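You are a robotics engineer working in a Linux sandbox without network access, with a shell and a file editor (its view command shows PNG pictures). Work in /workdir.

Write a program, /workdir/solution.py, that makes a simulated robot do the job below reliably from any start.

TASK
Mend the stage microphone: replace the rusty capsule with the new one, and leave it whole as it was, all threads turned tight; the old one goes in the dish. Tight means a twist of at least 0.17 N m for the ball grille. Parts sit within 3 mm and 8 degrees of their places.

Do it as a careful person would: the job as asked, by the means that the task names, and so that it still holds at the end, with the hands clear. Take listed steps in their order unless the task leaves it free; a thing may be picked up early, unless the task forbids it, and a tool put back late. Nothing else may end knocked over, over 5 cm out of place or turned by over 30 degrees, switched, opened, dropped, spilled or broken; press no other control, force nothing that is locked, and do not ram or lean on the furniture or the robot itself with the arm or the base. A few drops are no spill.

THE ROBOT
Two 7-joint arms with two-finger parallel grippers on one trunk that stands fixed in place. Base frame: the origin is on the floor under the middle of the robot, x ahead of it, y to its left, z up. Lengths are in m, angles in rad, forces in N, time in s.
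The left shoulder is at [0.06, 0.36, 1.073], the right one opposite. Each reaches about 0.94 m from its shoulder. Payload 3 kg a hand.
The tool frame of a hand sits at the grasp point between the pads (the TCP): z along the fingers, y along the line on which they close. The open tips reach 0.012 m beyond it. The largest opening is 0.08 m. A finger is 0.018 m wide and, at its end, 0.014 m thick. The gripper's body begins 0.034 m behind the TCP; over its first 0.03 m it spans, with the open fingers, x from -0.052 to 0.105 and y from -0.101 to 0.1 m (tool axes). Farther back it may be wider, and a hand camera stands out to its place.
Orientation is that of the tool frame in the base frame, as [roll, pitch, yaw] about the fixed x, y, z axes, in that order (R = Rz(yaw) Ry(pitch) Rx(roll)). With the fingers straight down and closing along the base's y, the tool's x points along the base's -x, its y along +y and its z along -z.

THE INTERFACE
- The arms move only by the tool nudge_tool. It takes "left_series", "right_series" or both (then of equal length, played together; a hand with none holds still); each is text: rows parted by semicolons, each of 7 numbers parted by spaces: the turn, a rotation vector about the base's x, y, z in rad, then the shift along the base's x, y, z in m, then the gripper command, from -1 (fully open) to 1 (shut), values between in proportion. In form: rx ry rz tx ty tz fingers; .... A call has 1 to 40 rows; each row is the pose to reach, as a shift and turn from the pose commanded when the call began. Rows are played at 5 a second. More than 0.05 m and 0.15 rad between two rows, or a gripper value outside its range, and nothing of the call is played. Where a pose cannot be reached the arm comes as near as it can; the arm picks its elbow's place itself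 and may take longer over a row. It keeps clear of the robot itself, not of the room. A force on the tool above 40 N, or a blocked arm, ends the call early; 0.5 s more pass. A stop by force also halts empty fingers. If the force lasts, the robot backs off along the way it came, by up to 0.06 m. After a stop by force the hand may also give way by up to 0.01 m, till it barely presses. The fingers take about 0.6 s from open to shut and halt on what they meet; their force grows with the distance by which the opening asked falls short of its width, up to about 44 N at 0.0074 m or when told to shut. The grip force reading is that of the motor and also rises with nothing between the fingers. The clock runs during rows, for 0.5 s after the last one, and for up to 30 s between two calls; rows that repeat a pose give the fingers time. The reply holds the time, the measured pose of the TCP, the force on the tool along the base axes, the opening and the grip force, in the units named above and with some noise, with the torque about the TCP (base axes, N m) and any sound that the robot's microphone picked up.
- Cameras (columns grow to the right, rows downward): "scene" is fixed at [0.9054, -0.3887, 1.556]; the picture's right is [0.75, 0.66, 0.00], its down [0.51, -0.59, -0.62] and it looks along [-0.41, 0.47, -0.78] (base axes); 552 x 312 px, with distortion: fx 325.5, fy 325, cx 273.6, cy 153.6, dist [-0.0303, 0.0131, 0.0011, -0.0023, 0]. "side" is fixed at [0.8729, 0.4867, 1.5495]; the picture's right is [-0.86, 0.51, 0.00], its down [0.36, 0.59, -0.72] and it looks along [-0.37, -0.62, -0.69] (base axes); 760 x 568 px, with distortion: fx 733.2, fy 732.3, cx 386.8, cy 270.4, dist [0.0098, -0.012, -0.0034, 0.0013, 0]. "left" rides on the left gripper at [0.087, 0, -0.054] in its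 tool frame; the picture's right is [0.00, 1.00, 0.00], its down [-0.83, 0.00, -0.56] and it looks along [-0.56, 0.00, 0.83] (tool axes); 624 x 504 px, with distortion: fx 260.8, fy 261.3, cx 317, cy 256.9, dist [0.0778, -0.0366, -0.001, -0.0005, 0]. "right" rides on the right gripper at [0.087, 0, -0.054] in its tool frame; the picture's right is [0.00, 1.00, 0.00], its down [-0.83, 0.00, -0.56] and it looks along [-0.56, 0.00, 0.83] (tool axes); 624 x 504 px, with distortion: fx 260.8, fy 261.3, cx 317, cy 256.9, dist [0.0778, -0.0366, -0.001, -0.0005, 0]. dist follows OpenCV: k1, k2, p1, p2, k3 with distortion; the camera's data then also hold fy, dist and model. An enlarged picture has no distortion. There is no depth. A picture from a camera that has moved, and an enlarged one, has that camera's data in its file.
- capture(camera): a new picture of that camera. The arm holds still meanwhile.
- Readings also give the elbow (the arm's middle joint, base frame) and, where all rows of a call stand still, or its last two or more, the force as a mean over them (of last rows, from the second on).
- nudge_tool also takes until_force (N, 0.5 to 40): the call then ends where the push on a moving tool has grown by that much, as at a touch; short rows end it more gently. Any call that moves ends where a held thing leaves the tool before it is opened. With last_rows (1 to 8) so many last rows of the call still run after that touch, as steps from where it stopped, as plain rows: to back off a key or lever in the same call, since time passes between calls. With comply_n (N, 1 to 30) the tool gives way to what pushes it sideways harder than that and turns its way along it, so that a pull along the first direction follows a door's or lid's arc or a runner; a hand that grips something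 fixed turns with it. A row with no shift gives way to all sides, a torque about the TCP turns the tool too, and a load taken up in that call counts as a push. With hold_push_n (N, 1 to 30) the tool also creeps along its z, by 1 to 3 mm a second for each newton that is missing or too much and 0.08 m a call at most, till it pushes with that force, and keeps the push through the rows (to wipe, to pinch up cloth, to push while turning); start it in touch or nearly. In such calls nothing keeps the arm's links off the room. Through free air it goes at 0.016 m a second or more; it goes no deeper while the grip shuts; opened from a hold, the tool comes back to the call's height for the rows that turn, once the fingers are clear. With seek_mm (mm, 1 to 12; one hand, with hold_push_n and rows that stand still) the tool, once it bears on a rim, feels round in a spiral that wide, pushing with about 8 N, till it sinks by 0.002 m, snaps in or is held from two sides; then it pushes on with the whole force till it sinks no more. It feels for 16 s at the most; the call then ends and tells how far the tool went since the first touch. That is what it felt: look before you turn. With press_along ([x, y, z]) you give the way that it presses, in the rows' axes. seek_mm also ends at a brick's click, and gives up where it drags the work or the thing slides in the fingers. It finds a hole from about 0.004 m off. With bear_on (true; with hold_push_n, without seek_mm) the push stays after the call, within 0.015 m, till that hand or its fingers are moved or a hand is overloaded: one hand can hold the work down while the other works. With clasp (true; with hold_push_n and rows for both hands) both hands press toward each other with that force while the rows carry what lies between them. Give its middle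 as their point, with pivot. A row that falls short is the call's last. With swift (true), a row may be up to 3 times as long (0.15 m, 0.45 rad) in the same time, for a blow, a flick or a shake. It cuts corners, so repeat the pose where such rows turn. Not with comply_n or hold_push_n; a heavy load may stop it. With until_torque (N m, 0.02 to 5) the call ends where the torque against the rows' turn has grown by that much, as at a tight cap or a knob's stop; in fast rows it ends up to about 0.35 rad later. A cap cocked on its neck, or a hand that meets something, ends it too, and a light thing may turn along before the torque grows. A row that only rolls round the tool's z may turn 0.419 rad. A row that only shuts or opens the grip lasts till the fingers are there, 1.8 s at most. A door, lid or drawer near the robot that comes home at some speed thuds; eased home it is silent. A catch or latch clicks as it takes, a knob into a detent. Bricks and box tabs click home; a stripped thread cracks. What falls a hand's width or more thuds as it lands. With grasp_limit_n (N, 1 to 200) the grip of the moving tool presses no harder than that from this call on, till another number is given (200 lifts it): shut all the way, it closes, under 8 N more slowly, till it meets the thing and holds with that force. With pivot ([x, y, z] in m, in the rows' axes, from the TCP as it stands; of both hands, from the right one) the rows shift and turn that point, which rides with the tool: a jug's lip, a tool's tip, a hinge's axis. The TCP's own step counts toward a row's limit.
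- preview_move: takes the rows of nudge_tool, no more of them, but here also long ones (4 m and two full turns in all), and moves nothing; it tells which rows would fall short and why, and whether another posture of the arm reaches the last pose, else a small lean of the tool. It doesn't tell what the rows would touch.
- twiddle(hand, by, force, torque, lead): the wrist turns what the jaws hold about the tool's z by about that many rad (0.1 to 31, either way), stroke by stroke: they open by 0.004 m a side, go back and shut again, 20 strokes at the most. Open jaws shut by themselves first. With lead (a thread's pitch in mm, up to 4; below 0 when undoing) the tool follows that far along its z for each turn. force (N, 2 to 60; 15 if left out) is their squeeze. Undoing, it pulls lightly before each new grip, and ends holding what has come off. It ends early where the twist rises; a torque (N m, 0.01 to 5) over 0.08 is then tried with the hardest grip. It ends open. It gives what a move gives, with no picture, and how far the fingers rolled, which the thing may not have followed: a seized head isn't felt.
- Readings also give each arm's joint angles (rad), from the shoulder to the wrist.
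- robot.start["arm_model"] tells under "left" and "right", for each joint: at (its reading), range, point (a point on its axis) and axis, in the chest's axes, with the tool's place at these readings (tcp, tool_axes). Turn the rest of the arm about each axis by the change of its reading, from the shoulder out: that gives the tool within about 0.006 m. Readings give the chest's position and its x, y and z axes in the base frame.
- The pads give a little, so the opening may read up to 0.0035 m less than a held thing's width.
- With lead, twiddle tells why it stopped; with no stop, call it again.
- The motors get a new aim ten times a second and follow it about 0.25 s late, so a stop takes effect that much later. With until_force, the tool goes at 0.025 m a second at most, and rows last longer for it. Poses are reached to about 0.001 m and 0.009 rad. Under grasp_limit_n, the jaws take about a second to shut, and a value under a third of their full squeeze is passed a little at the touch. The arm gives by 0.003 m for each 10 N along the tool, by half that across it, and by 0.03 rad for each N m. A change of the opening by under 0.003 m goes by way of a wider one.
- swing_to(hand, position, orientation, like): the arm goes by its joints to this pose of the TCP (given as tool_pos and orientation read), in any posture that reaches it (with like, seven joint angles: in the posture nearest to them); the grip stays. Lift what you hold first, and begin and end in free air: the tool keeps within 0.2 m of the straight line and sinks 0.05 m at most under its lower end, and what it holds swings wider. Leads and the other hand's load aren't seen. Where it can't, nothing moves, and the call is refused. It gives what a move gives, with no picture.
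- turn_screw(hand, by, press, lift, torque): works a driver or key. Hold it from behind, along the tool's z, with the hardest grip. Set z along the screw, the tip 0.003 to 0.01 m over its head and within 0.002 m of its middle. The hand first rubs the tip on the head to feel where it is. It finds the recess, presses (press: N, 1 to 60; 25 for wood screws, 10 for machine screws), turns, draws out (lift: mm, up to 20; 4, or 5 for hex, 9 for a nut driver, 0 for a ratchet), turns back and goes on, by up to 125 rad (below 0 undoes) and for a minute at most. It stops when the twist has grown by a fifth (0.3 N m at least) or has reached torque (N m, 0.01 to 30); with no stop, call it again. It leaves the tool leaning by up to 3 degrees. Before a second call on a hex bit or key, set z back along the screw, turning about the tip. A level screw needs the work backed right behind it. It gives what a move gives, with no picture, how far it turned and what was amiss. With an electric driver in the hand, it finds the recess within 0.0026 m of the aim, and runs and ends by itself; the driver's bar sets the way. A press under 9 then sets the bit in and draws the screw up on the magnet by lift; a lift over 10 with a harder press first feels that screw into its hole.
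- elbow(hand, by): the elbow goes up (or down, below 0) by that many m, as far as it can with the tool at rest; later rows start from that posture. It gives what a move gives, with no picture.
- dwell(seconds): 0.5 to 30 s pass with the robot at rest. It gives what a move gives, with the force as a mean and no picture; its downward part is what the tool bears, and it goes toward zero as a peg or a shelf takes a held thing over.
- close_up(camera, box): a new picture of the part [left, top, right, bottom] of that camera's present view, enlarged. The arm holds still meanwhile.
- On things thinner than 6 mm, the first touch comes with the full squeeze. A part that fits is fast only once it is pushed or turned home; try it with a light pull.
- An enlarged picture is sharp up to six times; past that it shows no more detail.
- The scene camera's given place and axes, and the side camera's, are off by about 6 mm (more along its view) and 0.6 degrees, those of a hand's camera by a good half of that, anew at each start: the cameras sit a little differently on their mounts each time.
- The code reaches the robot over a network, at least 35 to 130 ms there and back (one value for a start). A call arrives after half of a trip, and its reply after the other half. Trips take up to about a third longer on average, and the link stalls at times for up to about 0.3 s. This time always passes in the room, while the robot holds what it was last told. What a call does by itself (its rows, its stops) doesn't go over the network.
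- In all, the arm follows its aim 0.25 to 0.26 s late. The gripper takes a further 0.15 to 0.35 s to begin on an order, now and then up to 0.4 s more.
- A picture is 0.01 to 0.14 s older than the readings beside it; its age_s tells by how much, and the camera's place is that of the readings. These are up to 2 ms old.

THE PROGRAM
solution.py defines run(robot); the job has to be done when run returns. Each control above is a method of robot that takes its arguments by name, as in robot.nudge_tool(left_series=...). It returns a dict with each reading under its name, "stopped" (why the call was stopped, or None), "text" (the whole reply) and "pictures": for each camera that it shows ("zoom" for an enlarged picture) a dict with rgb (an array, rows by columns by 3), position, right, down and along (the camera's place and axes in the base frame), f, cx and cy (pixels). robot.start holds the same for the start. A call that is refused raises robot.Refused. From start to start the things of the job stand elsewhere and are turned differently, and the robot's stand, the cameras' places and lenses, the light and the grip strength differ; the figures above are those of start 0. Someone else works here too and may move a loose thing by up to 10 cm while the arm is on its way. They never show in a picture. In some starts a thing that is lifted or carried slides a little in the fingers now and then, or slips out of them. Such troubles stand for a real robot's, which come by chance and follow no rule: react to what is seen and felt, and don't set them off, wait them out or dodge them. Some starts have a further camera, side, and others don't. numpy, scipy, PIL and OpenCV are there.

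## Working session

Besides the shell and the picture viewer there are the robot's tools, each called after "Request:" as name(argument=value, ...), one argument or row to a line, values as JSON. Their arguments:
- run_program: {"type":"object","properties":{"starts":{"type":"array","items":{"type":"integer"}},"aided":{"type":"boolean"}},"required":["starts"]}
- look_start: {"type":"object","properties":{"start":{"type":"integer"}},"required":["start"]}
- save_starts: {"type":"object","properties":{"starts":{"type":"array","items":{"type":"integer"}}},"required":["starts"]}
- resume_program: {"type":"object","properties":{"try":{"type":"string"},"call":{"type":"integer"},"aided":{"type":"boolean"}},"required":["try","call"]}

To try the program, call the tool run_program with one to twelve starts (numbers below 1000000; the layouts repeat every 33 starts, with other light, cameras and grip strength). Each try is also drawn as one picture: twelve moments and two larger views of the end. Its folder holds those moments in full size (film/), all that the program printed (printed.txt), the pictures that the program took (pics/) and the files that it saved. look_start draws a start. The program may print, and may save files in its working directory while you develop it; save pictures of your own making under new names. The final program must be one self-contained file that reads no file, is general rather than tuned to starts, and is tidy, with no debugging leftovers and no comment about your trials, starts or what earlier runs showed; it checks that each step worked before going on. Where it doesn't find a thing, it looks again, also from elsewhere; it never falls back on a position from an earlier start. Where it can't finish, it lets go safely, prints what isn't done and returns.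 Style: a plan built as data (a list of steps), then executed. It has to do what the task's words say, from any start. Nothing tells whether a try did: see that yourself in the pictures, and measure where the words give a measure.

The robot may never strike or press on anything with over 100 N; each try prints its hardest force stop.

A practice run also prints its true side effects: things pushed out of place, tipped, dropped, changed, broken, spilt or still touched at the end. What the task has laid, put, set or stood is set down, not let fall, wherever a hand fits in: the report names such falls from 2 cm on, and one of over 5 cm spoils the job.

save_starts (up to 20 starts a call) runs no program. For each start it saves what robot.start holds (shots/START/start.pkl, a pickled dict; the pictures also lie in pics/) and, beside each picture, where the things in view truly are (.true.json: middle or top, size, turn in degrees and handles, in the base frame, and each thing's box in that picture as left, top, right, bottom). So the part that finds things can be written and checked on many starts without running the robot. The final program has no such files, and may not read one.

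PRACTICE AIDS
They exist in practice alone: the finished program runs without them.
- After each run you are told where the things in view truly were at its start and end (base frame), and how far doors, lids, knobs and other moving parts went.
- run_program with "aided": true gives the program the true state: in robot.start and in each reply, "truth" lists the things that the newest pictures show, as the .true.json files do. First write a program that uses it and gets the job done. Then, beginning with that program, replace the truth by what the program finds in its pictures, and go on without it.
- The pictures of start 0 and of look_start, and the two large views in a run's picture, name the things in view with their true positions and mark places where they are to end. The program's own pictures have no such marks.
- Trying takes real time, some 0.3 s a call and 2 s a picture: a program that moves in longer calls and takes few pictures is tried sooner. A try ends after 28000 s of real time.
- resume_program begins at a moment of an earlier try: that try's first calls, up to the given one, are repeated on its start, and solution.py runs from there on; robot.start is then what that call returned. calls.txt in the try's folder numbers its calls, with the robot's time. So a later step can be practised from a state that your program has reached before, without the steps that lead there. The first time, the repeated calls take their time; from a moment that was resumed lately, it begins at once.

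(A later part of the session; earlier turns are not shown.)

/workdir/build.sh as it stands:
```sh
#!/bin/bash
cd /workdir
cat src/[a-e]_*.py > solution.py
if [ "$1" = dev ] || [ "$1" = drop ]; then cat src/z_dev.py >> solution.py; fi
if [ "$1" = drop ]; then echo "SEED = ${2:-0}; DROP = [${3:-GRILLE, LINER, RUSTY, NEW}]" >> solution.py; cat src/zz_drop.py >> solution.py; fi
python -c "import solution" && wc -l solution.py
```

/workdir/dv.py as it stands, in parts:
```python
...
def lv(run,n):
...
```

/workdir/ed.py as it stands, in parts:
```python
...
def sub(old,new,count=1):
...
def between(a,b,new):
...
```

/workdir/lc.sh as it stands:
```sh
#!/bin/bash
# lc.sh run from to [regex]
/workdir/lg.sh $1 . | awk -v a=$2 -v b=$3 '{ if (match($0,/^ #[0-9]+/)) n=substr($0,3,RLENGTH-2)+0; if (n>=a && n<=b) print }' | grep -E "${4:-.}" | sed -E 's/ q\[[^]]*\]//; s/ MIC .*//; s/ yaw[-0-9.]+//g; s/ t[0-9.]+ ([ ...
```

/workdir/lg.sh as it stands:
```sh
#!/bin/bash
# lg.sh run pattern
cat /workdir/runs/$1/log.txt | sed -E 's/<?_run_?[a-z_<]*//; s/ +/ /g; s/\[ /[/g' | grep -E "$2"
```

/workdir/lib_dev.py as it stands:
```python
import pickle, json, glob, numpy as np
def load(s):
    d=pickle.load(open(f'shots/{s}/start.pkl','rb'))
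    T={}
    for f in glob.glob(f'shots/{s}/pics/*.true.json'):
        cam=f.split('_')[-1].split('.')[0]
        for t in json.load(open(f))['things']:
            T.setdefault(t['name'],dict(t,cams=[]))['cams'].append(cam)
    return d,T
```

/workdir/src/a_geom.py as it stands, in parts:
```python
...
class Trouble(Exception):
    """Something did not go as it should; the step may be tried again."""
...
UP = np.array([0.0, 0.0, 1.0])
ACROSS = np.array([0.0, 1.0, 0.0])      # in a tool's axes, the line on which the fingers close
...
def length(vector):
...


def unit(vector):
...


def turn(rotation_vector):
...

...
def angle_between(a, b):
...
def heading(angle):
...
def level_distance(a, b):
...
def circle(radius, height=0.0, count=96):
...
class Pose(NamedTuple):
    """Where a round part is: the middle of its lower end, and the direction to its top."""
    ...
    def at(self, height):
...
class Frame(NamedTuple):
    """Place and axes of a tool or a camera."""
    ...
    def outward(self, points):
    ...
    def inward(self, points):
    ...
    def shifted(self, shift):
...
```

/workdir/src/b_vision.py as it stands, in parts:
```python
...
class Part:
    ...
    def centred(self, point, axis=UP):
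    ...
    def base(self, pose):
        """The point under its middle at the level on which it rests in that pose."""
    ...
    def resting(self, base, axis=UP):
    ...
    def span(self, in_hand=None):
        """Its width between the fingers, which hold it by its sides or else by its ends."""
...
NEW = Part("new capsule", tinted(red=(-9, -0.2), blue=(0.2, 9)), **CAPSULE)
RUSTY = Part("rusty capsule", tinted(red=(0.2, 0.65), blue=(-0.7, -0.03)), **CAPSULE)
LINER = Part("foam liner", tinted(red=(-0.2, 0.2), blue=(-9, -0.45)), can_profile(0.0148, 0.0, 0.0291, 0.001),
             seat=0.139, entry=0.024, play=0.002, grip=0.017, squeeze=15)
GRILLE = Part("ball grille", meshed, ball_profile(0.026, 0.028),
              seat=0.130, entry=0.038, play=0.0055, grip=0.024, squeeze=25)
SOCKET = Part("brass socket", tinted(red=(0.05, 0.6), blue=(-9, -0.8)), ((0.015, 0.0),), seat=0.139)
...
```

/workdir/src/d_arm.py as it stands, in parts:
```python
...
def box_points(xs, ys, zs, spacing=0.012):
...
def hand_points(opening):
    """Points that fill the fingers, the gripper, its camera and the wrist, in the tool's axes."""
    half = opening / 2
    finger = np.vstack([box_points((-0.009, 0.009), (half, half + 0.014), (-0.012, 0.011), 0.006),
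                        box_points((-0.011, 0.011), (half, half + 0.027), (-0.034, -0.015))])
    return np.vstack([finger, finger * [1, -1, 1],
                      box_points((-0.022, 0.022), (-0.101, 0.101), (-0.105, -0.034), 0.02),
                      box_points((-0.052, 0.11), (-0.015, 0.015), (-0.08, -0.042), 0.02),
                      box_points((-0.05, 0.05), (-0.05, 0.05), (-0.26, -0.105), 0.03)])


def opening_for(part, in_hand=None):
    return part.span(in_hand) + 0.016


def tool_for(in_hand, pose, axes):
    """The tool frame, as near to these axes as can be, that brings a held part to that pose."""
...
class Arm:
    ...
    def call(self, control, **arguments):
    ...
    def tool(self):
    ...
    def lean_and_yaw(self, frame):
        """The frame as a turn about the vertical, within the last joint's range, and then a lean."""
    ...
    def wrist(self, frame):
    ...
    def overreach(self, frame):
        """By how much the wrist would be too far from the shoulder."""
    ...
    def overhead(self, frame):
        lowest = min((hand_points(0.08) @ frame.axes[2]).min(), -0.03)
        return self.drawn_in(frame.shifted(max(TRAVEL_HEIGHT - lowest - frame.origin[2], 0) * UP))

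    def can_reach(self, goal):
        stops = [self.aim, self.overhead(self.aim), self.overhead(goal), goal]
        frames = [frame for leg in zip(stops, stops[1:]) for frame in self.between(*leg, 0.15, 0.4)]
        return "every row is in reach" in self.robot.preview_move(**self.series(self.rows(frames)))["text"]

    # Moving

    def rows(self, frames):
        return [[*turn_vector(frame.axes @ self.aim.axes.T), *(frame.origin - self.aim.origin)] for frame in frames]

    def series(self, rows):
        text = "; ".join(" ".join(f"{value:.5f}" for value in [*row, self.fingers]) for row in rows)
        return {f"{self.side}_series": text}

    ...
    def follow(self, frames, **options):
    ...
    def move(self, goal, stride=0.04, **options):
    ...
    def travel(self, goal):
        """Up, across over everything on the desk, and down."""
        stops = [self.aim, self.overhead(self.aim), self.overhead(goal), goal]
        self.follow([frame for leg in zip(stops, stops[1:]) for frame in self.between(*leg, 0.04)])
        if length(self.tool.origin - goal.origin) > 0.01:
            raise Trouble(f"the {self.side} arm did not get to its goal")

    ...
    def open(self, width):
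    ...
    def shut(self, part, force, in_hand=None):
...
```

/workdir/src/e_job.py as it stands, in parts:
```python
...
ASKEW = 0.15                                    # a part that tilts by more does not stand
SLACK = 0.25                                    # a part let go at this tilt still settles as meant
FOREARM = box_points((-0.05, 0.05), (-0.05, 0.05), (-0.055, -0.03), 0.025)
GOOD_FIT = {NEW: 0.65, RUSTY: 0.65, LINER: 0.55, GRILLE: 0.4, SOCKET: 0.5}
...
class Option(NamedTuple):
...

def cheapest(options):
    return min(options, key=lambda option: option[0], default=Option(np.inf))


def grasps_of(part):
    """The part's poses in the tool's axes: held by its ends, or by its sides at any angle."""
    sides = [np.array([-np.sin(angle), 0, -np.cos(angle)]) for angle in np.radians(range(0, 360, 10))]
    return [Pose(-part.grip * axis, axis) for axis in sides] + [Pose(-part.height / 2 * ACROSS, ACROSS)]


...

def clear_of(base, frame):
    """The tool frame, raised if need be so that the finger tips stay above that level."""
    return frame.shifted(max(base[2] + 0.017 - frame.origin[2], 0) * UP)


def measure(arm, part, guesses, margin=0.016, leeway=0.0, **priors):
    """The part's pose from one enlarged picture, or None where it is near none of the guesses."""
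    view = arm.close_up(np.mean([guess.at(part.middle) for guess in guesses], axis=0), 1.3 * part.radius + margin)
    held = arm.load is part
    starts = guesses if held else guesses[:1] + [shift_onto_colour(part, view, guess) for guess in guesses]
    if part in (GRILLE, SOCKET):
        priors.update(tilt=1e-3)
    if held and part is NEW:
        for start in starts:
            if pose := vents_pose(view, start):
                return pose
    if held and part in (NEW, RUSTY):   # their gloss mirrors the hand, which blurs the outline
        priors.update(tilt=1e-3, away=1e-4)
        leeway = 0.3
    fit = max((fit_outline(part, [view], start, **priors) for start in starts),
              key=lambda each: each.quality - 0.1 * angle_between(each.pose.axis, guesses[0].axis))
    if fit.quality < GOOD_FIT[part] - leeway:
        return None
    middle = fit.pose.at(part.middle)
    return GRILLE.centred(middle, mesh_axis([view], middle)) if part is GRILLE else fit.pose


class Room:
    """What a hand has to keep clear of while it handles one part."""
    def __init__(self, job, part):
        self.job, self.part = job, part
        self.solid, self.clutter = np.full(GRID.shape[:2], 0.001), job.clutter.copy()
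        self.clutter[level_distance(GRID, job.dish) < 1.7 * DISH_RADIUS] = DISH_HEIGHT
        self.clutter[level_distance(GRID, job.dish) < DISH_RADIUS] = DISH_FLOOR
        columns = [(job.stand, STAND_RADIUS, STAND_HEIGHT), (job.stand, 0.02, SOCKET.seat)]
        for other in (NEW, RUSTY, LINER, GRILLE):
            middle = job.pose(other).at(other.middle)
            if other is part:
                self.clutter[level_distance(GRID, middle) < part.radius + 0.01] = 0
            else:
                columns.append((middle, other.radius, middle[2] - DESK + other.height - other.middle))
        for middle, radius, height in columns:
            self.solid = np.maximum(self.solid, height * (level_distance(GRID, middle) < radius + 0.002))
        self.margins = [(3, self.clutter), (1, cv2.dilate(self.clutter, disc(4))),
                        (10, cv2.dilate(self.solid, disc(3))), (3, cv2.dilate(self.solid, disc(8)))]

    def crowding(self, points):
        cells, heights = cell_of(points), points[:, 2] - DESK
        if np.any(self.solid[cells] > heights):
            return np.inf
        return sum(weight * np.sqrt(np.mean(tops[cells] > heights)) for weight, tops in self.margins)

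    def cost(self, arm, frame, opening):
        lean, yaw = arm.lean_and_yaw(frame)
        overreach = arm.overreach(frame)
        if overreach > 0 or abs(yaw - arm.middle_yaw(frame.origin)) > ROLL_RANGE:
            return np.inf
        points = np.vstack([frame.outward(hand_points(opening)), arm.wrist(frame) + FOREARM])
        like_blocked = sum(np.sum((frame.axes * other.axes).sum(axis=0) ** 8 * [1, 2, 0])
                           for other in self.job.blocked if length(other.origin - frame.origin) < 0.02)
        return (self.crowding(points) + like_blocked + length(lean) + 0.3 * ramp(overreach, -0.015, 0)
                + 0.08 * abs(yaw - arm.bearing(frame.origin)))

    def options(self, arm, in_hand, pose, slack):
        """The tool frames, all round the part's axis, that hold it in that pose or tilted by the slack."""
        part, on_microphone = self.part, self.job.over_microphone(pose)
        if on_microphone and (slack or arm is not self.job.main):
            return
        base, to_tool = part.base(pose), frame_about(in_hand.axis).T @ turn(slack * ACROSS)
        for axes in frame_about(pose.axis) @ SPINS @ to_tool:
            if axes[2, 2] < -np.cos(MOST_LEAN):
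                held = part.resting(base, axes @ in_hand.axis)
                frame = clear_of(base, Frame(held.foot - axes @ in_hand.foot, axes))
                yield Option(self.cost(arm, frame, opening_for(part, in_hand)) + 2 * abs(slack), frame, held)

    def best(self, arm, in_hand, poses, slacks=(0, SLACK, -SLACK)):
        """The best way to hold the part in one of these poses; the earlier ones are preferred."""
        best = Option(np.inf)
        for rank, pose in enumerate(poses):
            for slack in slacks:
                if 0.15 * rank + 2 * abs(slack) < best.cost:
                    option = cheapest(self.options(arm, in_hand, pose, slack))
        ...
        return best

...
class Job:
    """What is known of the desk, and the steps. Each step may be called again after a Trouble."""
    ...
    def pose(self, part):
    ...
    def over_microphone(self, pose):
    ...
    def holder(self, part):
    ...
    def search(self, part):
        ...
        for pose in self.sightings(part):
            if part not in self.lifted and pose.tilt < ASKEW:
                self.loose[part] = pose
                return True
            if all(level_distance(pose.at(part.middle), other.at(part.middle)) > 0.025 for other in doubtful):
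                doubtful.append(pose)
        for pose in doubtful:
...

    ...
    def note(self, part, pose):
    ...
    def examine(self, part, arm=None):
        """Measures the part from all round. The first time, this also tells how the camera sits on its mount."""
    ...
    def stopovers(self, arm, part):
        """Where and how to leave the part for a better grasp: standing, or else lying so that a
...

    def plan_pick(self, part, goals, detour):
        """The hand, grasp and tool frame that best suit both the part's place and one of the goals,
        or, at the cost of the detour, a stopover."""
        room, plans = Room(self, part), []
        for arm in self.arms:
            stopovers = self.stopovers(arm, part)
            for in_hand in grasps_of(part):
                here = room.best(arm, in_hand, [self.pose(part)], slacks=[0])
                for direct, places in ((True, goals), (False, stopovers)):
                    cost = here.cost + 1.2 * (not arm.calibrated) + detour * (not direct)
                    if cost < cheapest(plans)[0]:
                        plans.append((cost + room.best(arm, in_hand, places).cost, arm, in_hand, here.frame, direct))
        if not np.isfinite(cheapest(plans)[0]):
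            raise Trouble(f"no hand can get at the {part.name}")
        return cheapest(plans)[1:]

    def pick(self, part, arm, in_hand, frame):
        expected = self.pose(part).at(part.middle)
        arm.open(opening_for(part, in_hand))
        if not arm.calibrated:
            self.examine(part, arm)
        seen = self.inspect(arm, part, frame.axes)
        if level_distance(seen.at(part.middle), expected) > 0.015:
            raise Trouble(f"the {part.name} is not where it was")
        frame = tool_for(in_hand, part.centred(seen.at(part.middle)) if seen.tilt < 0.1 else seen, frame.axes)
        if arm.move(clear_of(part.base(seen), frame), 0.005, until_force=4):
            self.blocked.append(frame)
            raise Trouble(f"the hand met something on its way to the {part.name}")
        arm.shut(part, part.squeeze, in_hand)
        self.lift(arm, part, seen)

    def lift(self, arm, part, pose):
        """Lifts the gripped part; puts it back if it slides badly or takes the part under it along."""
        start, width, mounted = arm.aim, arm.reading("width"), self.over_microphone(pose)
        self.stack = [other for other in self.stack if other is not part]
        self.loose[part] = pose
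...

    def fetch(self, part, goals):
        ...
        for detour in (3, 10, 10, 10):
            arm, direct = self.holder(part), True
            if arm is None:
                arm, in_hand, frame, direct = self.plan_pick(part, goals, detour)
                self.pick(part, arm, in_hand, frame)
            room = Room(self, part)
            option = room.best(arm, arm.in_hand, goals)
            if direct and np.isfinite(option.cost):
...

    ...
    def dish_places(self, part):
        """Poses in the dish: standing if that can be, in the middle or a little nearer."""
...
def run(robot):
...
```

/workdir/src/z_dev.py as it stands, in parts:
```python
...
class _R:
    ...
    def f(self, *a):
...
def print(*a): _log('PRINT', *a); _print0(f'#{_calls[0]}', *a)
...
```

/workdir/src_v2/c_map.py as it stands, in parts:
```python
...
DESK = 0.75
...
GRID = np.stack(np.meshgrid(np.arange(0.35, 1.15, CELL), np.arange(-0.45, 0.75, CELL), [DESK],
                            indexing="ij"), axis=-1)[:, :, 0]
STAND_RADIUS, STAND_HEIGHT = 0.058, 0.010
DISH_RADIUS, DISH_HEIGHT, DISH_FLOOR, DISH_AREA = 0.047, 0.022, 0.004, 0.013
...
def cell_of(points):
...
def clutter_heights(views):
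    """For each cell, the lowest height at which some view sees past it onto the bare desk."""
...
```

```bash
cd /workdir && ./lc.sh 023_start17 7 22 'round|EXAM|PLAN|MEAS'; ./lc.sh 023_start17 62 90 'PLAN|MEAS|travel|>>|EXAM'
```

```text
 MEASURE sightings<search<survey new capsule [746.88 134.66 773.48] z757.2 tilt0.7 TRUE [744. 139. 766.] z0.75 tilt0
 MEASURE inspect<calibrate ball grille [790.14 253.42 907.32] z880.3 tilt0.7 TRUE [786. 258. 907.] z0.88 tilt0
 round [0. 0. 1.] -> [785.55 257.43 908. ] [-0. -0. 1.] q0.82 [3.55 -4.08 -2.81 1.49 -0.68 -0.15]
 EXAMINE ball grille views 7 12 [785.55 257.43 907. ] [0. 0. 1.] tilt0 TRUE [786. 258. 907.] z0.88 tilt0
 PLAN ball grille left in_hand [-0. 0. -1.] lean0 camz0.00 direct True cpu0.3
 #65 l travel<_travel<inspect<pick<fetch<set_aside n20 p[785. 257.5 994.7] err[-0.27 0.27 -0.3 ] F[0.8 0.5 0.2] Mz0.0 w0.0679
 #66 l travel<_travel<inspect<pick<fetch<set_aside n6 p[784.8 256.7 972.1] err[-0.47 -0.53 -0.9 ] F[-0.3 -0.8 0.1] Mz0.01 w0.0679
 MEASURE inspect<pick<fetch<set_aside ball grille [785.1 257.53 910.42] z883.4 tilt0.8 TRUE [786. 258. 910.] z0.883 tilt0
 MEASURE measure_load<lift<pick<fetch<set_aside ball grille [784.7 256.99 956.19] z929.2 tilt0.8 TRUE [785. 258. 956.] z0.929 tilt0
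 #72 l travel<_travel<inspect<lift<pick<fetch<set_a n6 p[784.6 257.4 988.1] err[-0.43 -0.18 -0.45] F[0. 0.1 -0.9] Mz0.04 w0.0511 [784. 258. 991.] z0.965 tilt0
 MEASURE inspect<lift<pick<fetch<set_aside foam liner [784.72 257.29 903.36] z888.8 tilt0.2 TRUE [785. 258. 904.] z0.889 tilt0
 >> nudge_tool heard: thud, thud
 >> nudge_tool heard: thud
 #75 l open<_travel<set_down<set_aside n1 p[745.8 323.1 995.6] err[0.19 -0.64 0.48] F[-0.4 -0.6 0.3] Mz0.0 w0.068
 #76 l travel<_travel<park<survey n13 p[461.1 332.2 1205. ] err[1. 2.1 1.9] F[0.1 0.7 1.3] Mz0.0 w0.068
 MEASURE sightings<search<survey ball grille None TRUE [-53. 865. 25.] z-0.015 tilt78
 MEASURE sightings<search<survey ball grille None TRUE [-53. 865. 25.] z-0.015 tilt78
 MEASURE sightings<search<survey ball grille None TRUE [-53. 865. 25.] z-0.015 tilt78
 MEASURE sightings<search<survey ball grille None TRUE [-53. 865. 25.] z-0.015 tilt78
 MEASURE sightings<search<survey ball grille None TRUE [-53. 865. 25.] z-0.015 tilt78
 MEASURE sightings<search<survey ball grille None TRUE [-53. 865. 25.] z-0.015 tilt78
 MEASURE sightings<search<survey ball grille None TRUE [-53. 865. 25.] z-0.015 tilt78
 MEASURE sightings<search<survey ball grille None TRUE [-53. 865. 25.] z-0.015 tilt78
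 MEASURE sightings<search<survey ball grille None TRUE [-53. 865. 25.] z-0.015 tilt78
 #88 l travel<_travel<park<survey n9 p[609.3 239.7 1233.4] err[-0.8 -0.4 0.3] F[0.5 0.1 -0.5] Mz0.02 w0.068
 #89 r travel<_travel<park<survey n9 p[608. -239.9 1233.1] err[-2.1 0. 0. ] F[0.2 -0.3 -0.6] Mz-0.01 w0.0802
```

View /workdir/start0/pics/000_side.png

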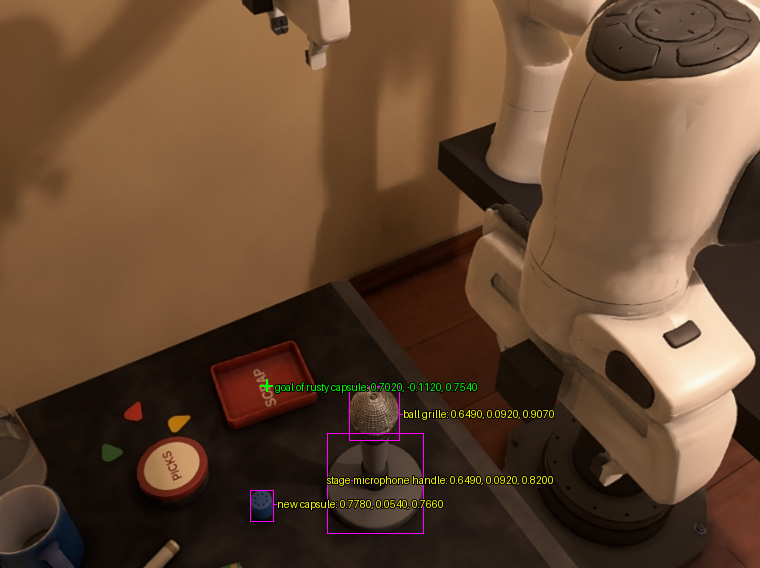

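```bash
cd /workdir && cat > e_.py <<'E'
from ed import *
sub('''        """Up, across over everything on the desk, and down."""
        stops = [self.aim, self.overhead(self.aim), self.overhead(goal), goal]
        self.follow([frame for leg in zip(stops, stops[1:]) for frame in self.between(*leg, 0.04)])
''','''        self.follow(self.route(goal, 0.015 if self.load else 0.04))
''')
between('''    def can_reach(self, goal):''','''    # Moving''','''    def route(self, goal, *strides):
        """Up, across over everything on the desk, and down."""
        stops = [self.aim, self.overhead(self.aim), self.overhead(goal), goal]
        return [frame for leg in zip(stops, stops[1:]) for frame in self.between(*leg, *strides)]

    def can_reach(self, goal):
        reply = self.call("preview_move", **self.series(self.rows(self.route(goal, 0.15, 0.4))))
        return "every row is in reach" in reply["text"]

''')
sub('''        stops = [self.aim, self.overhead(self.aim), self.overhead(goal), goal]
        frames = [frame for leg in zip(stops, stops[1:]) for frame in self.between(*leg, 0.04)]
''','''        frames = self.route(goal, 0.015)[:38]
''')
E
python e_.py; ./build.sh drop 0 "LINER, RUSTY, NEW"
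```

```text
1416 solution.py
```

Request:
run_program(
  starts=[17],
  aided=true,
)

```text
start 17: the program ran to its end; ended at 502 s after 294 calls; force stops 0; side effects: sm rusty was dropped, not set down; picture: runs/024_start17/film.png
truly, at the start (base frame, m): stage microphone handle middle [0.786, 0.258, 0.82], turned -129.0 degrees; new capsule middle [0.744, 0.139, 0.766], turned -153.0 degrees; ball grille middle [0.786, 0.258, 0.907], turned -129.0 degrees; scrap top [0.771, -0.025, 0.754], turned 148.0 degrees; dish middle [0.771, -0.025, 0.761], turned 148.0 degrees
truly, at the end (base frame, m): stage microphone handle middle [0.786, 0.258, 0.82], turned -129.0 degrees; new capsule middle [0.743, 0.138, 0.766], turned -153.0 degrees; foam liner middle [0.709, 0.498, 0.764], turned 71.0 degrees; ball grille middle [0.706, 0.395, 0.777], turned -112.0 degrees; rusty capsule middle [0.8, 0.167, 0.762], turned -42.0 degrees; scrap top [0.771, -0.025, 0.754], turned 148.0 degrees
truly, parts that move: charger switch turns from -12 (shut) to 12 (open) degrees: -12 at the start, -12 to -12 on the way, -12 at the end; second spring contact slides from 0 (shut) to 4 (open) mm: -0 at the start, -0 to -0 on the way, -0 at the end; first spring contact slides from 0 (shut) to 4 (open) mm: -0 at the start, -0 to -0 on the way, -0 at the end; copy button slides from 0 (shut) to 2 (open) mm: -0 at the start, -0 to -0 on the way, -0 at the end; top drawer unit drawer slides from 0 (shut) to 405 (open) mm: 0 at the start, 0 to 0 on the way, 0 at the end
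#91 While trying to set the liner aside: TEST DROP of the foam liner.
#159 While trying to put the rusty capsule in the dish: TEST DROP of the rusty capsule.
#180 While trying to put the rusty capsule in the dish: no hand can get at the rusty capsule.
#202 While trying to put the rusty capsule in the dish: no hand can get at the rusty capsule.
#224 While trying to put the rusty capsule in the dish: no hand can get at the rusty capsule.
#246 While trying to put the rusty capsule in the dish: no hand can get at the rusty capsule.
#268 While trying to put the rusty capsule in the dish: no hand can get at the rusty capsule.
#290 While trying to put the rusty capsule in the dish: no hand can get at the rusty capsule.
#294 Not done: put the rusty capsule in the dish; plug the new capsule in; put the liner back; put the grille back; screw the grille tight; see that the rusty capsule is still in the dish; draw the hands back.
```

```bash
cd /workdir && ./lc.sh 024_start17 91 181 'PLAN|MEAS|round|>>|EXAM|shut|move<set_down' | cut -c1-170
```

```text
 MEASURE sightings<search<survey foam liner None TRUE [811. 401. 764.] z0.75 tilt180
 MEASURE sightings<search<survey foam liner None TRUE [811. 401. 764.] z0.75 tilt180
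 MEASURE sightings<search<survey foam liner [809.98 398.89 766.03] z752.1 tilt16.9 TRUE [811. 401. 764.] z0.75 tilt180
 MEASURE sightings<search<survey foam liner [818.77 399.89 769.64] z755.1 tilt2.2 TRUE [811. 401. 764.] z0.75 tilt180
 MEASURE sightings<search<survey foam liner None TRUE [811. 401. 764.] z0.75 tilt180
 MEASURE sightings<search<survey foam liner [818.56 399.66 769.79] z755.3 tilt2.0 TRUE [811. 401. 764.] z0.75 tilt180
 MEASURE sightings<search<survey foam liner None TRUE [811. 401. 764.] z0.75 tilt180
 MEASURE sightings<search<survey foam liner None TRUE [811. 401. 764.] z0.75 tilt180
 round [0. 0. 1.] -> [810.72 399.9 765.02] [-0. -0. 1.] q0.99 [-0. 0. 0. 0. 0. 0.]
 round [1. 0. 0.] -> [810.86 398.86 764.67] [1. -0.05 -0.01] q0.28 [0. -0. -0. 0. 0. 0.]
 round [0.87 0.5 0. ] -> [810.96 399.93 764.59] [0.92 0.4 -0. ] q0.30 [-0. -0. -0. 0. 0. 0.]
 round [0.5 0.87 0. ] -> [810.28 400.32 764.83] [0.5 0.86 -0. ] q0.26 [0. -0. 0. 0. 0. 0.]
 round [0. 1. 0.] -> [810.63 400.04 764.75] [0.09 1. -0.01] q0.29 [-0. -0. -0. 0. 0. 0.]
 round [-0.5 0.87 0. ] -> [811.24 400.5 764.7 ] [-0.54 0.84 0. ] q0.25 [0. -0. 0. 0. 0. 0.]
 round [-0.87 0.5 0. ] -> [810.57 400.07 764.7 ] [-0.84 0.54 0.01] q0.30 [0. -0. -0. 0. 0. 0.]
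 EXAMINE foam liner views 35 40 [810.72 399.9 765.02] [0. 0. -1.] tilt180 TRUE [811. 401. 764.] z0.75 tilt180
 PLAN foam liner left in_hand [-0.77 0. 0.64] lean50 camz0.77 direct False cpu0.6
 MEASURE inspect<pick<fetch<set_aside foam liner [810.63 399.67 764.48] z779.0 tilt179.8 TRUE [811. 401. 764.] z0.75 tilt180
 #119 l shut<pick<fetch<set_aside n1 p[810.5 399.2 767.2] err[-0.08 -0.28 0.32] F[-0.1 -0.1 -0.3] Mz-0.02 w0.0286 {'grasp_limit_n': 15}
 MEASURE measure_load<lift<pick<fetch<set_aside foam liner [810.79 400.26 783.9 ] z798.5 tilt179.8 TRUE [811. 401. 784.] z0.769 tilt180
 MEASURE measure_load<set_down<fetch<set_aside foam liner [645.73 -64.86 827.29] z831.0 tilt104.6 TRUE [646. -64. 828.] z0.804 tilt104
 #127 l move<set_down<fetch<set_aside n13 p[649.3 -60.7 773. ] err[-0.57 0.26 0.5 ] F[0.5 -0.4 -0.1] Mz-0.01 w0.0286 {'until_force': 4} [647. -62. 774.] z0.751 tilt104
 >> nudge_tool stopped in row 9 (left hand): the force on the tool changed by as much as was asked; the commanded pose now lies on the row's line, as far along as the too
 #128 l move<set_down<fetch<set_aside n15 p[649.6 -60.6 766.3] err[-0.27 0.36 5.8 ] F[0.6 -0.5 0.4] Mz0.03 w0.0286 {'until_force': 3} [647. -62. 768.] z0.745 tilt104
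 PLAN foam liner left in_hand [-0.64 0. -0.77] lean50 camz0.77 direct True cpu0.8
 MEASURE inspect<pick<fetch<set_aside foam liner [652.07 -61.44 765.01] z765.1 tilt90.4 TRUE [652. -61. 765.] z0.745 tilt90
 #136 l shut<pick<fetch<set_aside n1 p[650.1 -62.3 767.1] err[0.19 0.08 -0.01] F[-0.2 0.7 -0.6] Mz0.04 w0.0287 {'grasp_limit_n': 15}
 MEASURE measure_load<lift<pick<fetch<set_aside foam liner [652.96 -62.37 785.15] z785.2 tilt90.4 TRUE [653. -62. 785.] z0.765 tilt89
 MEASURE measure_load<set_down<set_aside foam liner [703.65 495.67 827.47] z813.4 tilt14.4 TRUE [704. 496. 828.] z0.809 tilt13
 #144 l move<set_down<set_aside n13 p[704.8 496.4 777.7] err[-0.67 -0.32 0.01] F[-0.2 0.1 -0.4] Mz0.0 w0.0287 {'until_force': 4} [704. 495. 774.] z0.755 tilt13
 >> nudge_tool stopped in row 10 (left hand): the force on the tool changed by as much as was asked; the commanded pose now lies on the row's line, as far along as the to
 #145 l move<set_down<set_aside n15 p[705.2 495.6 771.1] err[-0.27 -1.12 5.41] F[0. 0.4 0.1] Mz-0.01 w0.0287 {'until_force': 3} [704. 495. 767.] z0.749 tilt13
 PLAN rusty capsule left in_hand [-0.17 0. -0.98] lean10 camz-0.17 direct True cpu0.5
 MEASURE inspect<pick<fetch<discard rusty capsule [785.51 257.14 896.11] z879.8 tilt0.4 TRUE [785. 258. 897.] z0.88 tilt0
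 #153 l shut<pick<fetch<discard n1 p[785.8 258.1 905.3] err[0.31 1.01 0.4 ] F[2.4 0.9 -0.1] Mz-0.03 w0.0233 {'grasp_limit_n': 20}
 MEASURE measure_load<lift<pick<fetch<discard rusty capsule [785.2 256.86 913.27] z897.0 tilt0.3 TRUE [785. 258. 913.] z0.897 tilt0
 MEASURE inspect<lift<pick<fetch<discard brass socket [785.55 257.46 888.84] z888.8 tilt0.0 TRUE [786. 258. 820.] z0.75 tilt0
 >> nudge_tool heard: thud
 MEASURE sightings<search<survey rusty capsule None TRUE [800. 167. 762.] z0.746 tilt90
 MEASURE sightings<search<survey rusty capsule [798.38 165.42 764.74] z765.3 tilt92.1 TRUE [800. 167. 762.] z0.746 tilt90
 MEASURE sightings<search<survey rusty capsule [797.43 154.45 774.69] z759.0 tilt15.7 TRUE [800. 167. 762.] z0.746 tilt90
 MEASURE sightings<search<survey rusty capsule None TRUE [800. 167. 762.] z0.746 tilt90
 MEASURE sightings<search<survey rusty capsule None TRUE [800. 167. 762.] z0.746 tilt90
 MEASURE sightings<search<survey rusty capsule None TRUE [800. 167. 762.] z0.746 tilt90
 MEASURE sightings<search<survey rusty capsule None TRUE [800. 167. 762.] z0.746 tilt90
 MEASURE sightings<search<survey rusty capsule None TRUE [800. 167. 762.] z0.746 tilt90
 MEASURE sightings<search<survey rusty capsule None TRUE [800. 167. 762.] z0.746 tilt90
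 round [0. 0. 1.] -> [802.94 169.85 762.02] [0.06 -0.05 1. ] q0.25 [0. -0. -0. 0. 0. 0.]
 round [1. 0. 0.] -> [802.09 168.4 760.23] [0.99 0.09 0.07] q0.08 [0. -0. -0. 0. 0. 0.]
 round [0.87 0.5 0. ] -> [803.24 169.55 762.08] [0.68 0.74 -0.02] q0.87 [-0. -0. -0. 0. 0. 0.]
 round [0.5 0.87 0. ] -> [803.24 169.55 762.07] [0.68 0.74 -0.02] q0.88 [0. -0. -0. 0. 0. 0.]
 round [0. 1. 0.] -> [805.47 168.02 763.8 ] [0.16 0.98 -0.11] q0.08 [0. -0. -0. 0. 0. 0.]
 round [-0.5 0.87 0. ] -> [803.8 168.99 754.83] [-0.66 0.74 -0.09] q0.14 [0. -0. -0. 0. 0. 0.]
 round [-0.87 0.5 0. ] -> [803.62 169.02 754.93] [-0.76 0.64 -0.1 ] q0.17 [0. -0. -0. 0. 0. 0.]
 EXAMINE rusty capsule views 61 66 [800.2 166.23 762.14] [0.68 0.74 -0.02] tilt91 TRUE [800. 167. 762.] z0.746 tilt90
```

```bash
cd /workdir && cat > offl.py <<'E'
from dv import *
from lib_dev import load
PARTS={p.name:p for p in (NEW,RUSTY,LINER,GRILLE,SOCKET)}
class R: pass
def job_at(run,state,views):
    r=R(); r.start=load(int(run.split('start')[1])%33)[0]; j=Job(r)
    s=pickle.load(open(f'/workdir/runs/{run}/state{state:03d}.pkl','rb'))
    j.stand,j.dish=s['stand'],s['dish']; j.stack=[PARTS[n] for n in s['stack']]; j.loose={PARTS[n]:Pose(*p) for n,p in s['loose'].items()}
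    for a,x in zip(j.arms,s['arms']): a.mount,a.neutral,a.calibrated=x[:3]
    V=[lv(run,n) for n in views]; j.views=dict(zip(j.arms,V)); j.clutter=clutter_heights(V[:2])
    for v in V[2:]: j.clutter=np.minimum(j.clutter,clutter_heights([v]))
    return j
E
cat > t_c.py <<'E'
from offl import *
import os
print(sorted(f for f in os.listdir('runs/024_start17') if f.startswith('state')))
j=job_at('024_start17',147,[50,51,62,64,66])
j.stack.remove(RUSTY); j.loose[RUSTY]=RUSTY.centred(np.array([.80324,.16955,.76207]),unit(np.array([.68,.74,-.02])))
room=Room(j,RUSTY); a=j.arms[0]
for g in grasps_of(RUSTY):
    h=room.best(a,g,[j.pose(RUSTY)],[0])
    if np.isfinite(h.cost): print(g.axis,h.cost,room.best(a,g,j.dish_places(RUSTY)).cost,room.best(a,g,j.stopovers(a,RUSTY)).cost)
print(j.loose, RUSTY.base(j.pose(RUSTY)))
E
./lc.sh 024_start17 159 181 'look'; python t_c.py
```

```text
 #161 view 50 left look
 #162 view 51 right look
 #174 view 62 left look
 #177 view 64 left look
 #180 view 66 left look
['state000.pkl', 'state007.pkl', 'state021.pkl', 'state063.pkl', 'state080.pkl', 'state147.pkl']
{Part(name='new capsule', likeness=<function tinted.<locals>.likeness at 0x7feabbe1a980>, profile=((0.012, 0.009), (np.float64(0.012), np.float64(0.031999999999999994)), (np.float64(0.011954327719506773), np.float64(0.03222961005941905)), (np.float64(0.01182426406871193), np.float64(0.032424264068711926)), (np.float64(0.011629610059419055), np.float64(0.03255432771950677)), (np.float64(0.0114), np.float64(0.0326))), seat=0.13, entry=0.009, play=0.002, grip=0.025, squeeze=20): Pose(foot=array([0.75, 0.14, 0.76]), axis=array([-0., -0.,  1.])), Part(name='ball grille', likeness=<function meshed at 0x7feabbe1a160>, profile=((np.float64(0.0), np.float64(0.0020000000000000018)), (np.float64(0.0020399364889239686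), np.float64(0.0020801493229386757)), (np.float64(0.004067296091046002), np.float64(0.002320103144526419)), (np.float64(0.00606957946025354), np.float64(0.002718382069660411)), (np.float64(0.008034441853748632), np.float64(0.0032725305763260104)), (np.float64(0.009949769241492334), np.float64(0.003979132154706546)), (np.float64(0.011803752993228216), np.float64(0.004833830371102438)), (np.float64(0.013584962682614669), np.float64(0.005831355726793604)), (np.float64(0.0152824165596043), np.float64(0.006965558146251369)), (np.float64(0.016885649256584773), np.float64(0.008229444894399196)), (np.float64(0.018384776310850233), np.float64(0.009615223689149764)), (np.float64(0.019770555105600805), np.float64(0.011114350743415227)), (np.float64(0.021034441853748632), np.float64(0.0127175834403957)), (np.float64(0.022168644273206396), np.float64(0.01441503731738533)), (np.float64(0.023166169628897563), np.float64(0.016196247006771785)), (np.float64(0.024020867845293455), np.float64(0.018050230758507667)), (np.float64(0.02472746942367399), np.float64(0.019965558146251366)), (np.float64(0.02528161793033959), np.float64(0.02193042053974646)), (np.float64(0.02567989685547358), np.float64(0.023932703908953995)), (np.float64(0.025919850677061325), np.float64(0.02596006351107603)), (np.float64(0.026), np.float64(0.028)), (np.float64(0.025919850677061325), np.float64(0.030039936488923967)), (np.float64(0.02567989685547358), np.float64(0.032067296091046)), (np.float64(0.025281617930339593), np.float64(0.03406957946025354)), (np.float64(0.024727469423673994), np.float64(0.03603444185374863)), (np.float64(0.024020867845293455), np.float64(0.037949769241492334)), (np.float64(0.023166169628897563), np.float64(0.03980375299322821)), (np.float64(0.0221686442732064), np.float64(0.04158496268261467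)), (np.float64(0.021034441853748632), np.float64(0.0432824165596043)), (np.float64(0.019770555105600805), np.float64(0.04488564925658477)), (np.float64(0.018384776310850236), np.float64(0.04638477631085024)), (np.float64(0.016885649256584777), np.float64(0.047770555105600805)), (np.float64(0.015282416559604304), np.float64(0.049034441853748625)), (np.float64(0.01358496268261467), np.float64(0.0501686442732064)), (np.float64(0.011803752993228217), np.float64(0.05116616962889756)), (np.float64(0.009949769241492337), np.float64(0.05202086784529346)), (np.float64(0.008034441853748634), np.float64(0.05272746942367399)), (np.float64(0.006069579460253544), np.float64(0.053281617930339586)), (np.float64(0.0040672960910460056), np.float64(0.05367989685547358)), (np.float64(0.0020399364889239716), np.float64(0.05391985067706133)), (np.float64(3.1840816777831182e-18), np.float64(0.054))), seat=0.13, entry=0.038, play=0.0055, grip=0.024, squeeze=25): Pose(foot=array([0.71, 0.39, 0.75]), axis=array([0., 0., 1.])), Part(name='foam liner', likeness=<function tinted.<locals>.likeness at 0x7feabbe1ade0>, profile=((0.0148, 0.0), (np.float64(0.0148), np.float64(0.0281)), (np.float64(0.014723879532511287), np.float64(0.02848268343236509)), (np.float64(0.014507106781186548), np.float64(0.02880710678118655)), (np.float64(0.01418268343236509), np.float64(0.029023879532511287)), (np.float64(0.013800000000000002), np.float64(0.0291))), seat=0.139, entry=0.024, play=0.002, grip=0.017, squeeze=15): Pose(foot=array([0.7 , 0.49, 0.75]), axis=array([0., 0., 1.])), Part(name='rusty capsule', likeness=<function tinted.<locals>.likeness at 0x7feabbe1ad40>, profile=((0.012, 0.009), (np.float64(0.012), np.float64(0.031999999999999994)), (np.float64(0.011954327719506773), np.float64(0.03222961005941905)),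 (np.float64(0.01182426406871193), np.float64(0.032424264068711926)), (np.float64(0.011629610059419055), np.float64(0.03255432771950677)), (np.float64(0.0114), np.float64(0.0326))), seat=0.13, entry=0.009, play=0.002, grip=0.025, squeeze=20): Pose(foot=array([0.79, 0.15, 0.76]), axis=array([ 0.68,  0.74, -0.02]))} [0.8  0.17 0.75]
```

```bash
cd /workdir && cat > t_c.py <<'E'
from offl import *
j=job_at('024_start17',147,[50,51,62,64,66])
j.stack.remove(RUSTY); j.loose[RUSTY]=RUSTY.centred(np.array([.80324,.16955,.76207]),unit(np.array([.68,.74,-.02])))
room=Room(j,RUSTY); a=j.arms[0]
for g in grasps_of(RUSTY)[24:31]:
    for o in room.options(a,g,j.pose(RUSTY),0):
        f=o.frame
        if abs(f.axes[2,1])<.1:
            P=np.vstack([f.outward(hand_points(.04)),a.wrist(f)+FOREARM]); bad=room.solid[cell_of(P)]>P[:,2]-DESK
            print(g.axis,a.lean_and_yaw(f),a.overreach(f),f.origin,f.inward(P[bad])[:3]*1e3)
E
python t_c.py
```

```text
[0.87 0.   0.5 ] (array([ 0.37, -0.34,  0.  ]), np.float64(-2.313966088079343)) -0.05313899476273476 [0.81 0.17 0.77] [[  3.   -29.33  11.  ]
 [ -3.   -34.    11.  ]
 [  3.   -34.    11.  ]]
[0.94 0.   0.34] (array([ 0.24, -0.22,  0.  ]), np.float64(-2.313966088079343)) -0.04452395113515917 [0.81 0.17 0.77] [[  3.   -29.33  11.  ]
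 [  9.   -29.33  11.  ]
 [  3.   -34.    11.  ]]
[0.98 0.   0.17] (array([ 0.11, -0.1 ,  0.  ]), np.float64(-2.313966088079343)) -0.032677311361367756 [0.81 0.17 0.77] [[  9.   -29.33  11.  ]
 [  3.   -34.    11.  ]
 [  9.   -34.    11.  ]]
[1. 0. 0.] (array([-0.01,  0.01,  0.  ]), np.float64(-2.313966088079343)) -0.01779274050257551 [0.81 0.17 0.77] [[  9.   -29.33  11.  ]
 [  3.   -34.    11.  ]
 [  9.   -34.    11.  ]]
[ 0.98  0.   -0.17] (array([-0.14,  0.13,  0.  ]), np.float64(-2.313966088079343)) -0.0002204544723568569 [0.81 0.17 0.77] [[  9.   -29.33   5.25]
 [  9.   -29.33  11.  ]
 [  9.   -34.     5.25]]
[ 0.94  0.   -0.34] (array([-0.27,  0.25,  0.  ]), np.float64(-2.313966088079343)) 0.01954549228829605 [0.81 0.17 0.77] [[  9.   -29.33   5.25]
 [  9.   -34.     5.25]
 [  9.   -34.    11.  ]]
[ 0.87  0.   -0.5 ] (array([-0.4 ,  0.37,  0.  ]), np.float64(-2.313966088079343)) 0.0409016303156714 [0.81 0.17 0.77] [[   9.    -34.      5.25]
 [   9.    -34.     11.  ]
 [ -22.    -82.64 -105.  ]]
```

```bash
cd /workdir && cat > e_.py <<'E'
from ed import *
between('def clear_of(','def measure(','')
sub('''    return [Pose(-part.grip * axis, axis) for axis in sides] + [Pose(-part.height / 2 * ACROSS, ACROSS)]
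''','''    return [Pose(-part.height / 2 * ACROSS, ACROSS),
            *(part.centred((part.grip - part.middle) * axis[2] * axis, axis) for axis in sides)]
''')
sub('return part.span(in_hand) + 0.016','return 1.2 * part.span(in_hand) + 0.005')
sub('''                self.clutter[level_distance(GRID, middle) < part.radius + 0.01] = 0
''','''                self.clutter[level_distance(GRID, middle) < part.radius + 0.01] = 0
''')
sub('''        columns = [(job.stand, STAND_RADIUS, STAND_HEIGHT), (job.stand, 0.02, SOCKET.seat)]
''','''        columns = [(job.stand, STAND_RADIUS, STAND_HEIGHT), (job.stand, 0.02, SOCKET.seat),
                   (job.dish, 1.5 * DISH_RADIUS, DISH_FLOOR)]
''')
between('''    def crowding(self, points):''','''    def cost(self''','''    def raised(self, frame, opening):
        """The tool frame, as much higher as it takes for the hand to clear what is solid."""
        points = frame.outward(hand_points(opening))
        return frame.shifted(max(np.max(DESK + self.solid[cell_of(points)] + 0.003 - points[:, 2]), 0) * UP)

    def crowding(self, points):
        cells, heights = cell_of(points), points[:, 2] - DESK
        if np.any(self.solid[cells] > heights):
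            return np.inf
        return sum(weight * np.sqrt(np.mean(tops[cells] > heights)) for weight, tops in self.margins)

''')
sub('''                frame = clear_of(base, Frame(held.foot - axes @ in_hand.foot, axes))
                yield Option(self.cost(arm, frame, opening_for(part, in_hand)) + 2 * abs(slack), frame, held)
''','''                ideal = Frame(held.foot - axes @ in_hand.foot, axes)
                frame = self.raised(ideal, opening)
                if (rise := frame.origin[2] - ideal.origin[2]) < 0.0095:
                    yield Option(self.cost(arm, frame, opening) + 2 * abs(slack) + 60 * rise, frame, held)
''')
sub('''        part, on_microphone = self.part, self.job.over_microphone(pose)
        if on_microphone and (slack''','''        part, opening = self.part, opening_for(self.part, in_hand)
        if self.job.over_microphone(pose) and (slack''')
sub('np.full(GRID.shape[:2], 0.001), job','np.zeros(GRID.shape[:2]), job')
sub('''        if arm.move(clear_of(part.base(seen), frame), 0.005, until_force=4):
''','''        frame = Room(self, part).raised(frame, opening_for(part, in_hand))
        if arm.move(frame, 0.005, until_force=4) and length(arm.tool.origin - frame.origin) > 0.003:
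''')
E
python e_.py; cat > t_c.py <<'E'
from offl import *
j=job_at('024_start17',147,[50,51,62,64,66])
j.stack.remove(RUSTY); j.loose[RUSTY]=RUSTY.centred(np.array([.80324,.16955,.76207]),unit(np.array([.68,.74,-.02])))
def plan():
    try:
        a,g,f,d=j.plan_pick(RUSTY,j.dish_places(RUSTY),3); return a.side,g.axis,np.degrees(length(a.lean_and_yaw(f)[0])).round(),f.axes[2,1].round(2),f.origin*1e3,d
    except Trouble as t: return None
print(plan())
rng=np.random.default_rng(0)
for r,z in ((0.03,.01),(0.045,.01),(0.072,0),(0.085,0),(0.11,0)):
    ok=0
    for k in range(12):
        j.loose[RUSTY]=RUSTY.resting(j.stand+r*heading(rng.uniform(0,6.3))+z*UP,heading(rng.uniform(0,6.3)))
        ok+=plan() is not None
    print(r,ok)
E
time python t_c.py
```

```text
('left', array([-0.94,  0.  ,  0.34]), np.float64(19.0), np.float64(-0.0), array([802.27, 168.49, 770.85]), True)
0.03 0
0.045 4
0.072 2
0.085 5
0.11 5
real	0m17.492s
user	0m15.692s
sys	0m1.425s
```

```bash
cd /workdir && cat > e_.py <<'E'
from ed import *
sub('''    return [Pose(-part.height / 2 * ACROSS, ACROSS),
            *(part.centred((part.grip - part.middle) * axis[2] * axis, axis) for axis in sides)]
''','''    return ([part.centred((part.grip - part.middle) * axis[2] * axis, axis) for axis in sides]
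            + [Pose(-part.height / 2 * axis, axis) for axis in (ACROSS, -ACROSS)])
''')
sub("held by its ends, or by its sides at any angle.","held by its sides at any angle, or by its ends.")
E
python e_.py; cat > t_c.py <<'E'
from offl import *
j=job_at('024_start17',147,[50,51,62,64,66])
j.stack.remove(RUSTY)
def plan(skews):
  p=j.loose[RUSTY]
  for s in skews:
    j.loose[RUSTY]=RUSTY.centred(p.at(RUSTY.middle),turn(s*UP)@p.axis)
    try:
        a,g,f,d=j.plan_pick(RUSTY,j.dish_places(RUSTY),3); return s
    except Trouble as t: pass
rng=np.random.default_rng(0)
for r,z in ((0.03,.01),(0.045,.01),(0.072,0),(0.085,0),(0.11,0)):
    out=[]
    for k in range(12):
        j.loose[RUSTY]=RUSTY.resting(j.stand+r*heading(k*np.pi/6)+z*UP,heading(rng.uniform(0,6.3)))
        out.append(plan([0,.2,-.2,.4,-.4]))
    print(r,out)
E
time python t_c.py
```

```text
0.03 [None, None, None, None, None, None, None, None, None, None, None, None]
0.045 [None, None, None, 0.4, 0.4, None, None, None, 0.2, 0.2, None, None]
0.072 [None, None, None, 0.2, None, 0, 0, 0, 0, 0, None, None]
0.085 [None, None, 0, 0.2, 0, 0.2, 0, 0, 0, 0, 0.2, None]
0.11 [None, 0, 0, 0, 0, 0, 0, 0, 0.2, 0.2, -0.2, None]
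real	0m50.141s
user	0m46.399s
sys	0m3.862s
```

```bash
cd /workdir && cat > e_.py <<'E'
from ed import *
between('''    def plan_pick(self''','''    def lift(self''','''    def plan_pick(self, part, goals, detour):
        """The hand and grasp that best suit both the part's place and one of the goals or, at the
        cost of the detour, a stopover. A lying part may be taken a little askew: the pads turn it."""
        room, pose, plans = Room(self, part), self.pose(part), []
        poses = [part.centred(pose.at(part.middle), turn(skew * UP) @ pose.axis)
                 for skew in ((0, SLACK, -SLACK) if abs(pose.axis[2]) < 0.5 else (0,))]
        for arm in self.arms:
            stopovers = self.stopovers(arm, part)
            for in_hand in grasps_of(part):
                here = room.best(arm, in_hand, poses, slacks=[0], rank_cost=1)
                for direct, places in ((True, goals), (False, stopovers)):
                    cost = here.cost + 1.2 * (not arm.calibrated) + detour * (not direct)
                    if cost < cheapest(plans).cost:
                        plans.append(Pick(cost + room.best(arm, in_hand, places).cost, arm, in_hand, here, direct))
        if not np.isfinite(cheapest(plans).cost):
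            raise Trouble(f"no hand can get at the {part.name}")
        return cheapest(plans)

    def pick(self, part, plan):
        arm, expected, opening = plan.arm, self.pose(part), opening_for(part, plan.in_hand)
        arm.open(opening)
        if not arm.calibrated:
            self.examine(part, arm)
        seen = self.inspect(arm, part, plan.here.frame.axes)
        if level_distance(seen.foot, expected.foot) > 0.015 or angle_between(seen.axis, expected.axis) > 0.2:
            raise Trouble(f"the {part.name} is not where it was")
        pose = part.centred(seen.at(part.middle), plan.here.pose.axis)
        frame = Room(self, part).raised(tool_for(plan.in_hand, pose, plan.here.frame.axes), opening)
        if arm.move(frame, 0.005, until_force=4) and length(arm.tool.origin - frame.origin) > 0.003:
            self.blocked.append(frame)
            raise Trouble(f"the hand met something on its way to the {part.name}")
        arm.shut(part, part.squeeze, plan.in_hand)
        self.lift(arm, part, pose)

''')
sub('''            arm, direct = self.holder(part), True
            if arm is None:
                arm, in_hand, frame, direct = self.plan_pick(part, goals, detour)
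                self.pick(part, arm, in_hand, frame)
            room = Room(self, part)
''','''            direct = True
            if not self.holder(part):
                plan = self.plan_pick(part, goals, detour)
                self.pick(part, plan)
                direct = plan.direct
            arm, room = self.holder(part), Room(self, part)
''')
sub('''def cheapest(options):
    return min(options, key=lambda option: option[0], default=Option(np.inf))''','''class Pick(NamedTuple):
    cost: float
    arm: Arm
    in_hand: Pose
    here: Option
    direct: bool            # whether this grasp can bring the part to its goal


def cheapest(options):
    return min(options, key=lambda option: option.cost, default=Option(np.inf))''')
sub('slacks=(0, SLACK, -SLACK)):','slacks=(0, SLACK, -SLACK), rank_cost=0.15):')
sub('0.15 * rank','rank_cost * rank',2)
sub('''        else:
            self.loose[part] = pose

    def inspect''','''        else:
            self.loose[part] = part.centred(pose.at(part.middle)) if pose.tilt < 0.1 else pose

    def inspect''')
sub('''pose.tilt < ASKEW:
                self.loose[part] = pose
''','''pose.tilt < 0.1:
                self.note(part, pose)
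''')
sub('''                      box_points((-0.05, 0.05), (-0.05, 0.05), (-0.26, -0.105), 0.03)])''','''                      *(circle(radius, -back, 18) for radius in (0.025, 0.05) for back in np.linspace(0.105, 0.26, 6))])''')
sub('''FOREARM = box_points((-0.05, 0.05), (-0.05, 0.05), (-0.055, -0.03), 0.025)''','''WRIST_UNDERSIDE = np.vstack([circle(0.03, -0.055, 9), circle(0.055, -0.03, 18)])''')
sub('+ FOREARM','+ WRIST_UNDERSIDE')
E
python e_.py; ./build.sh drop 0 "LINER, RUSTY, NEW"
```

```text
1432 solution.py
```

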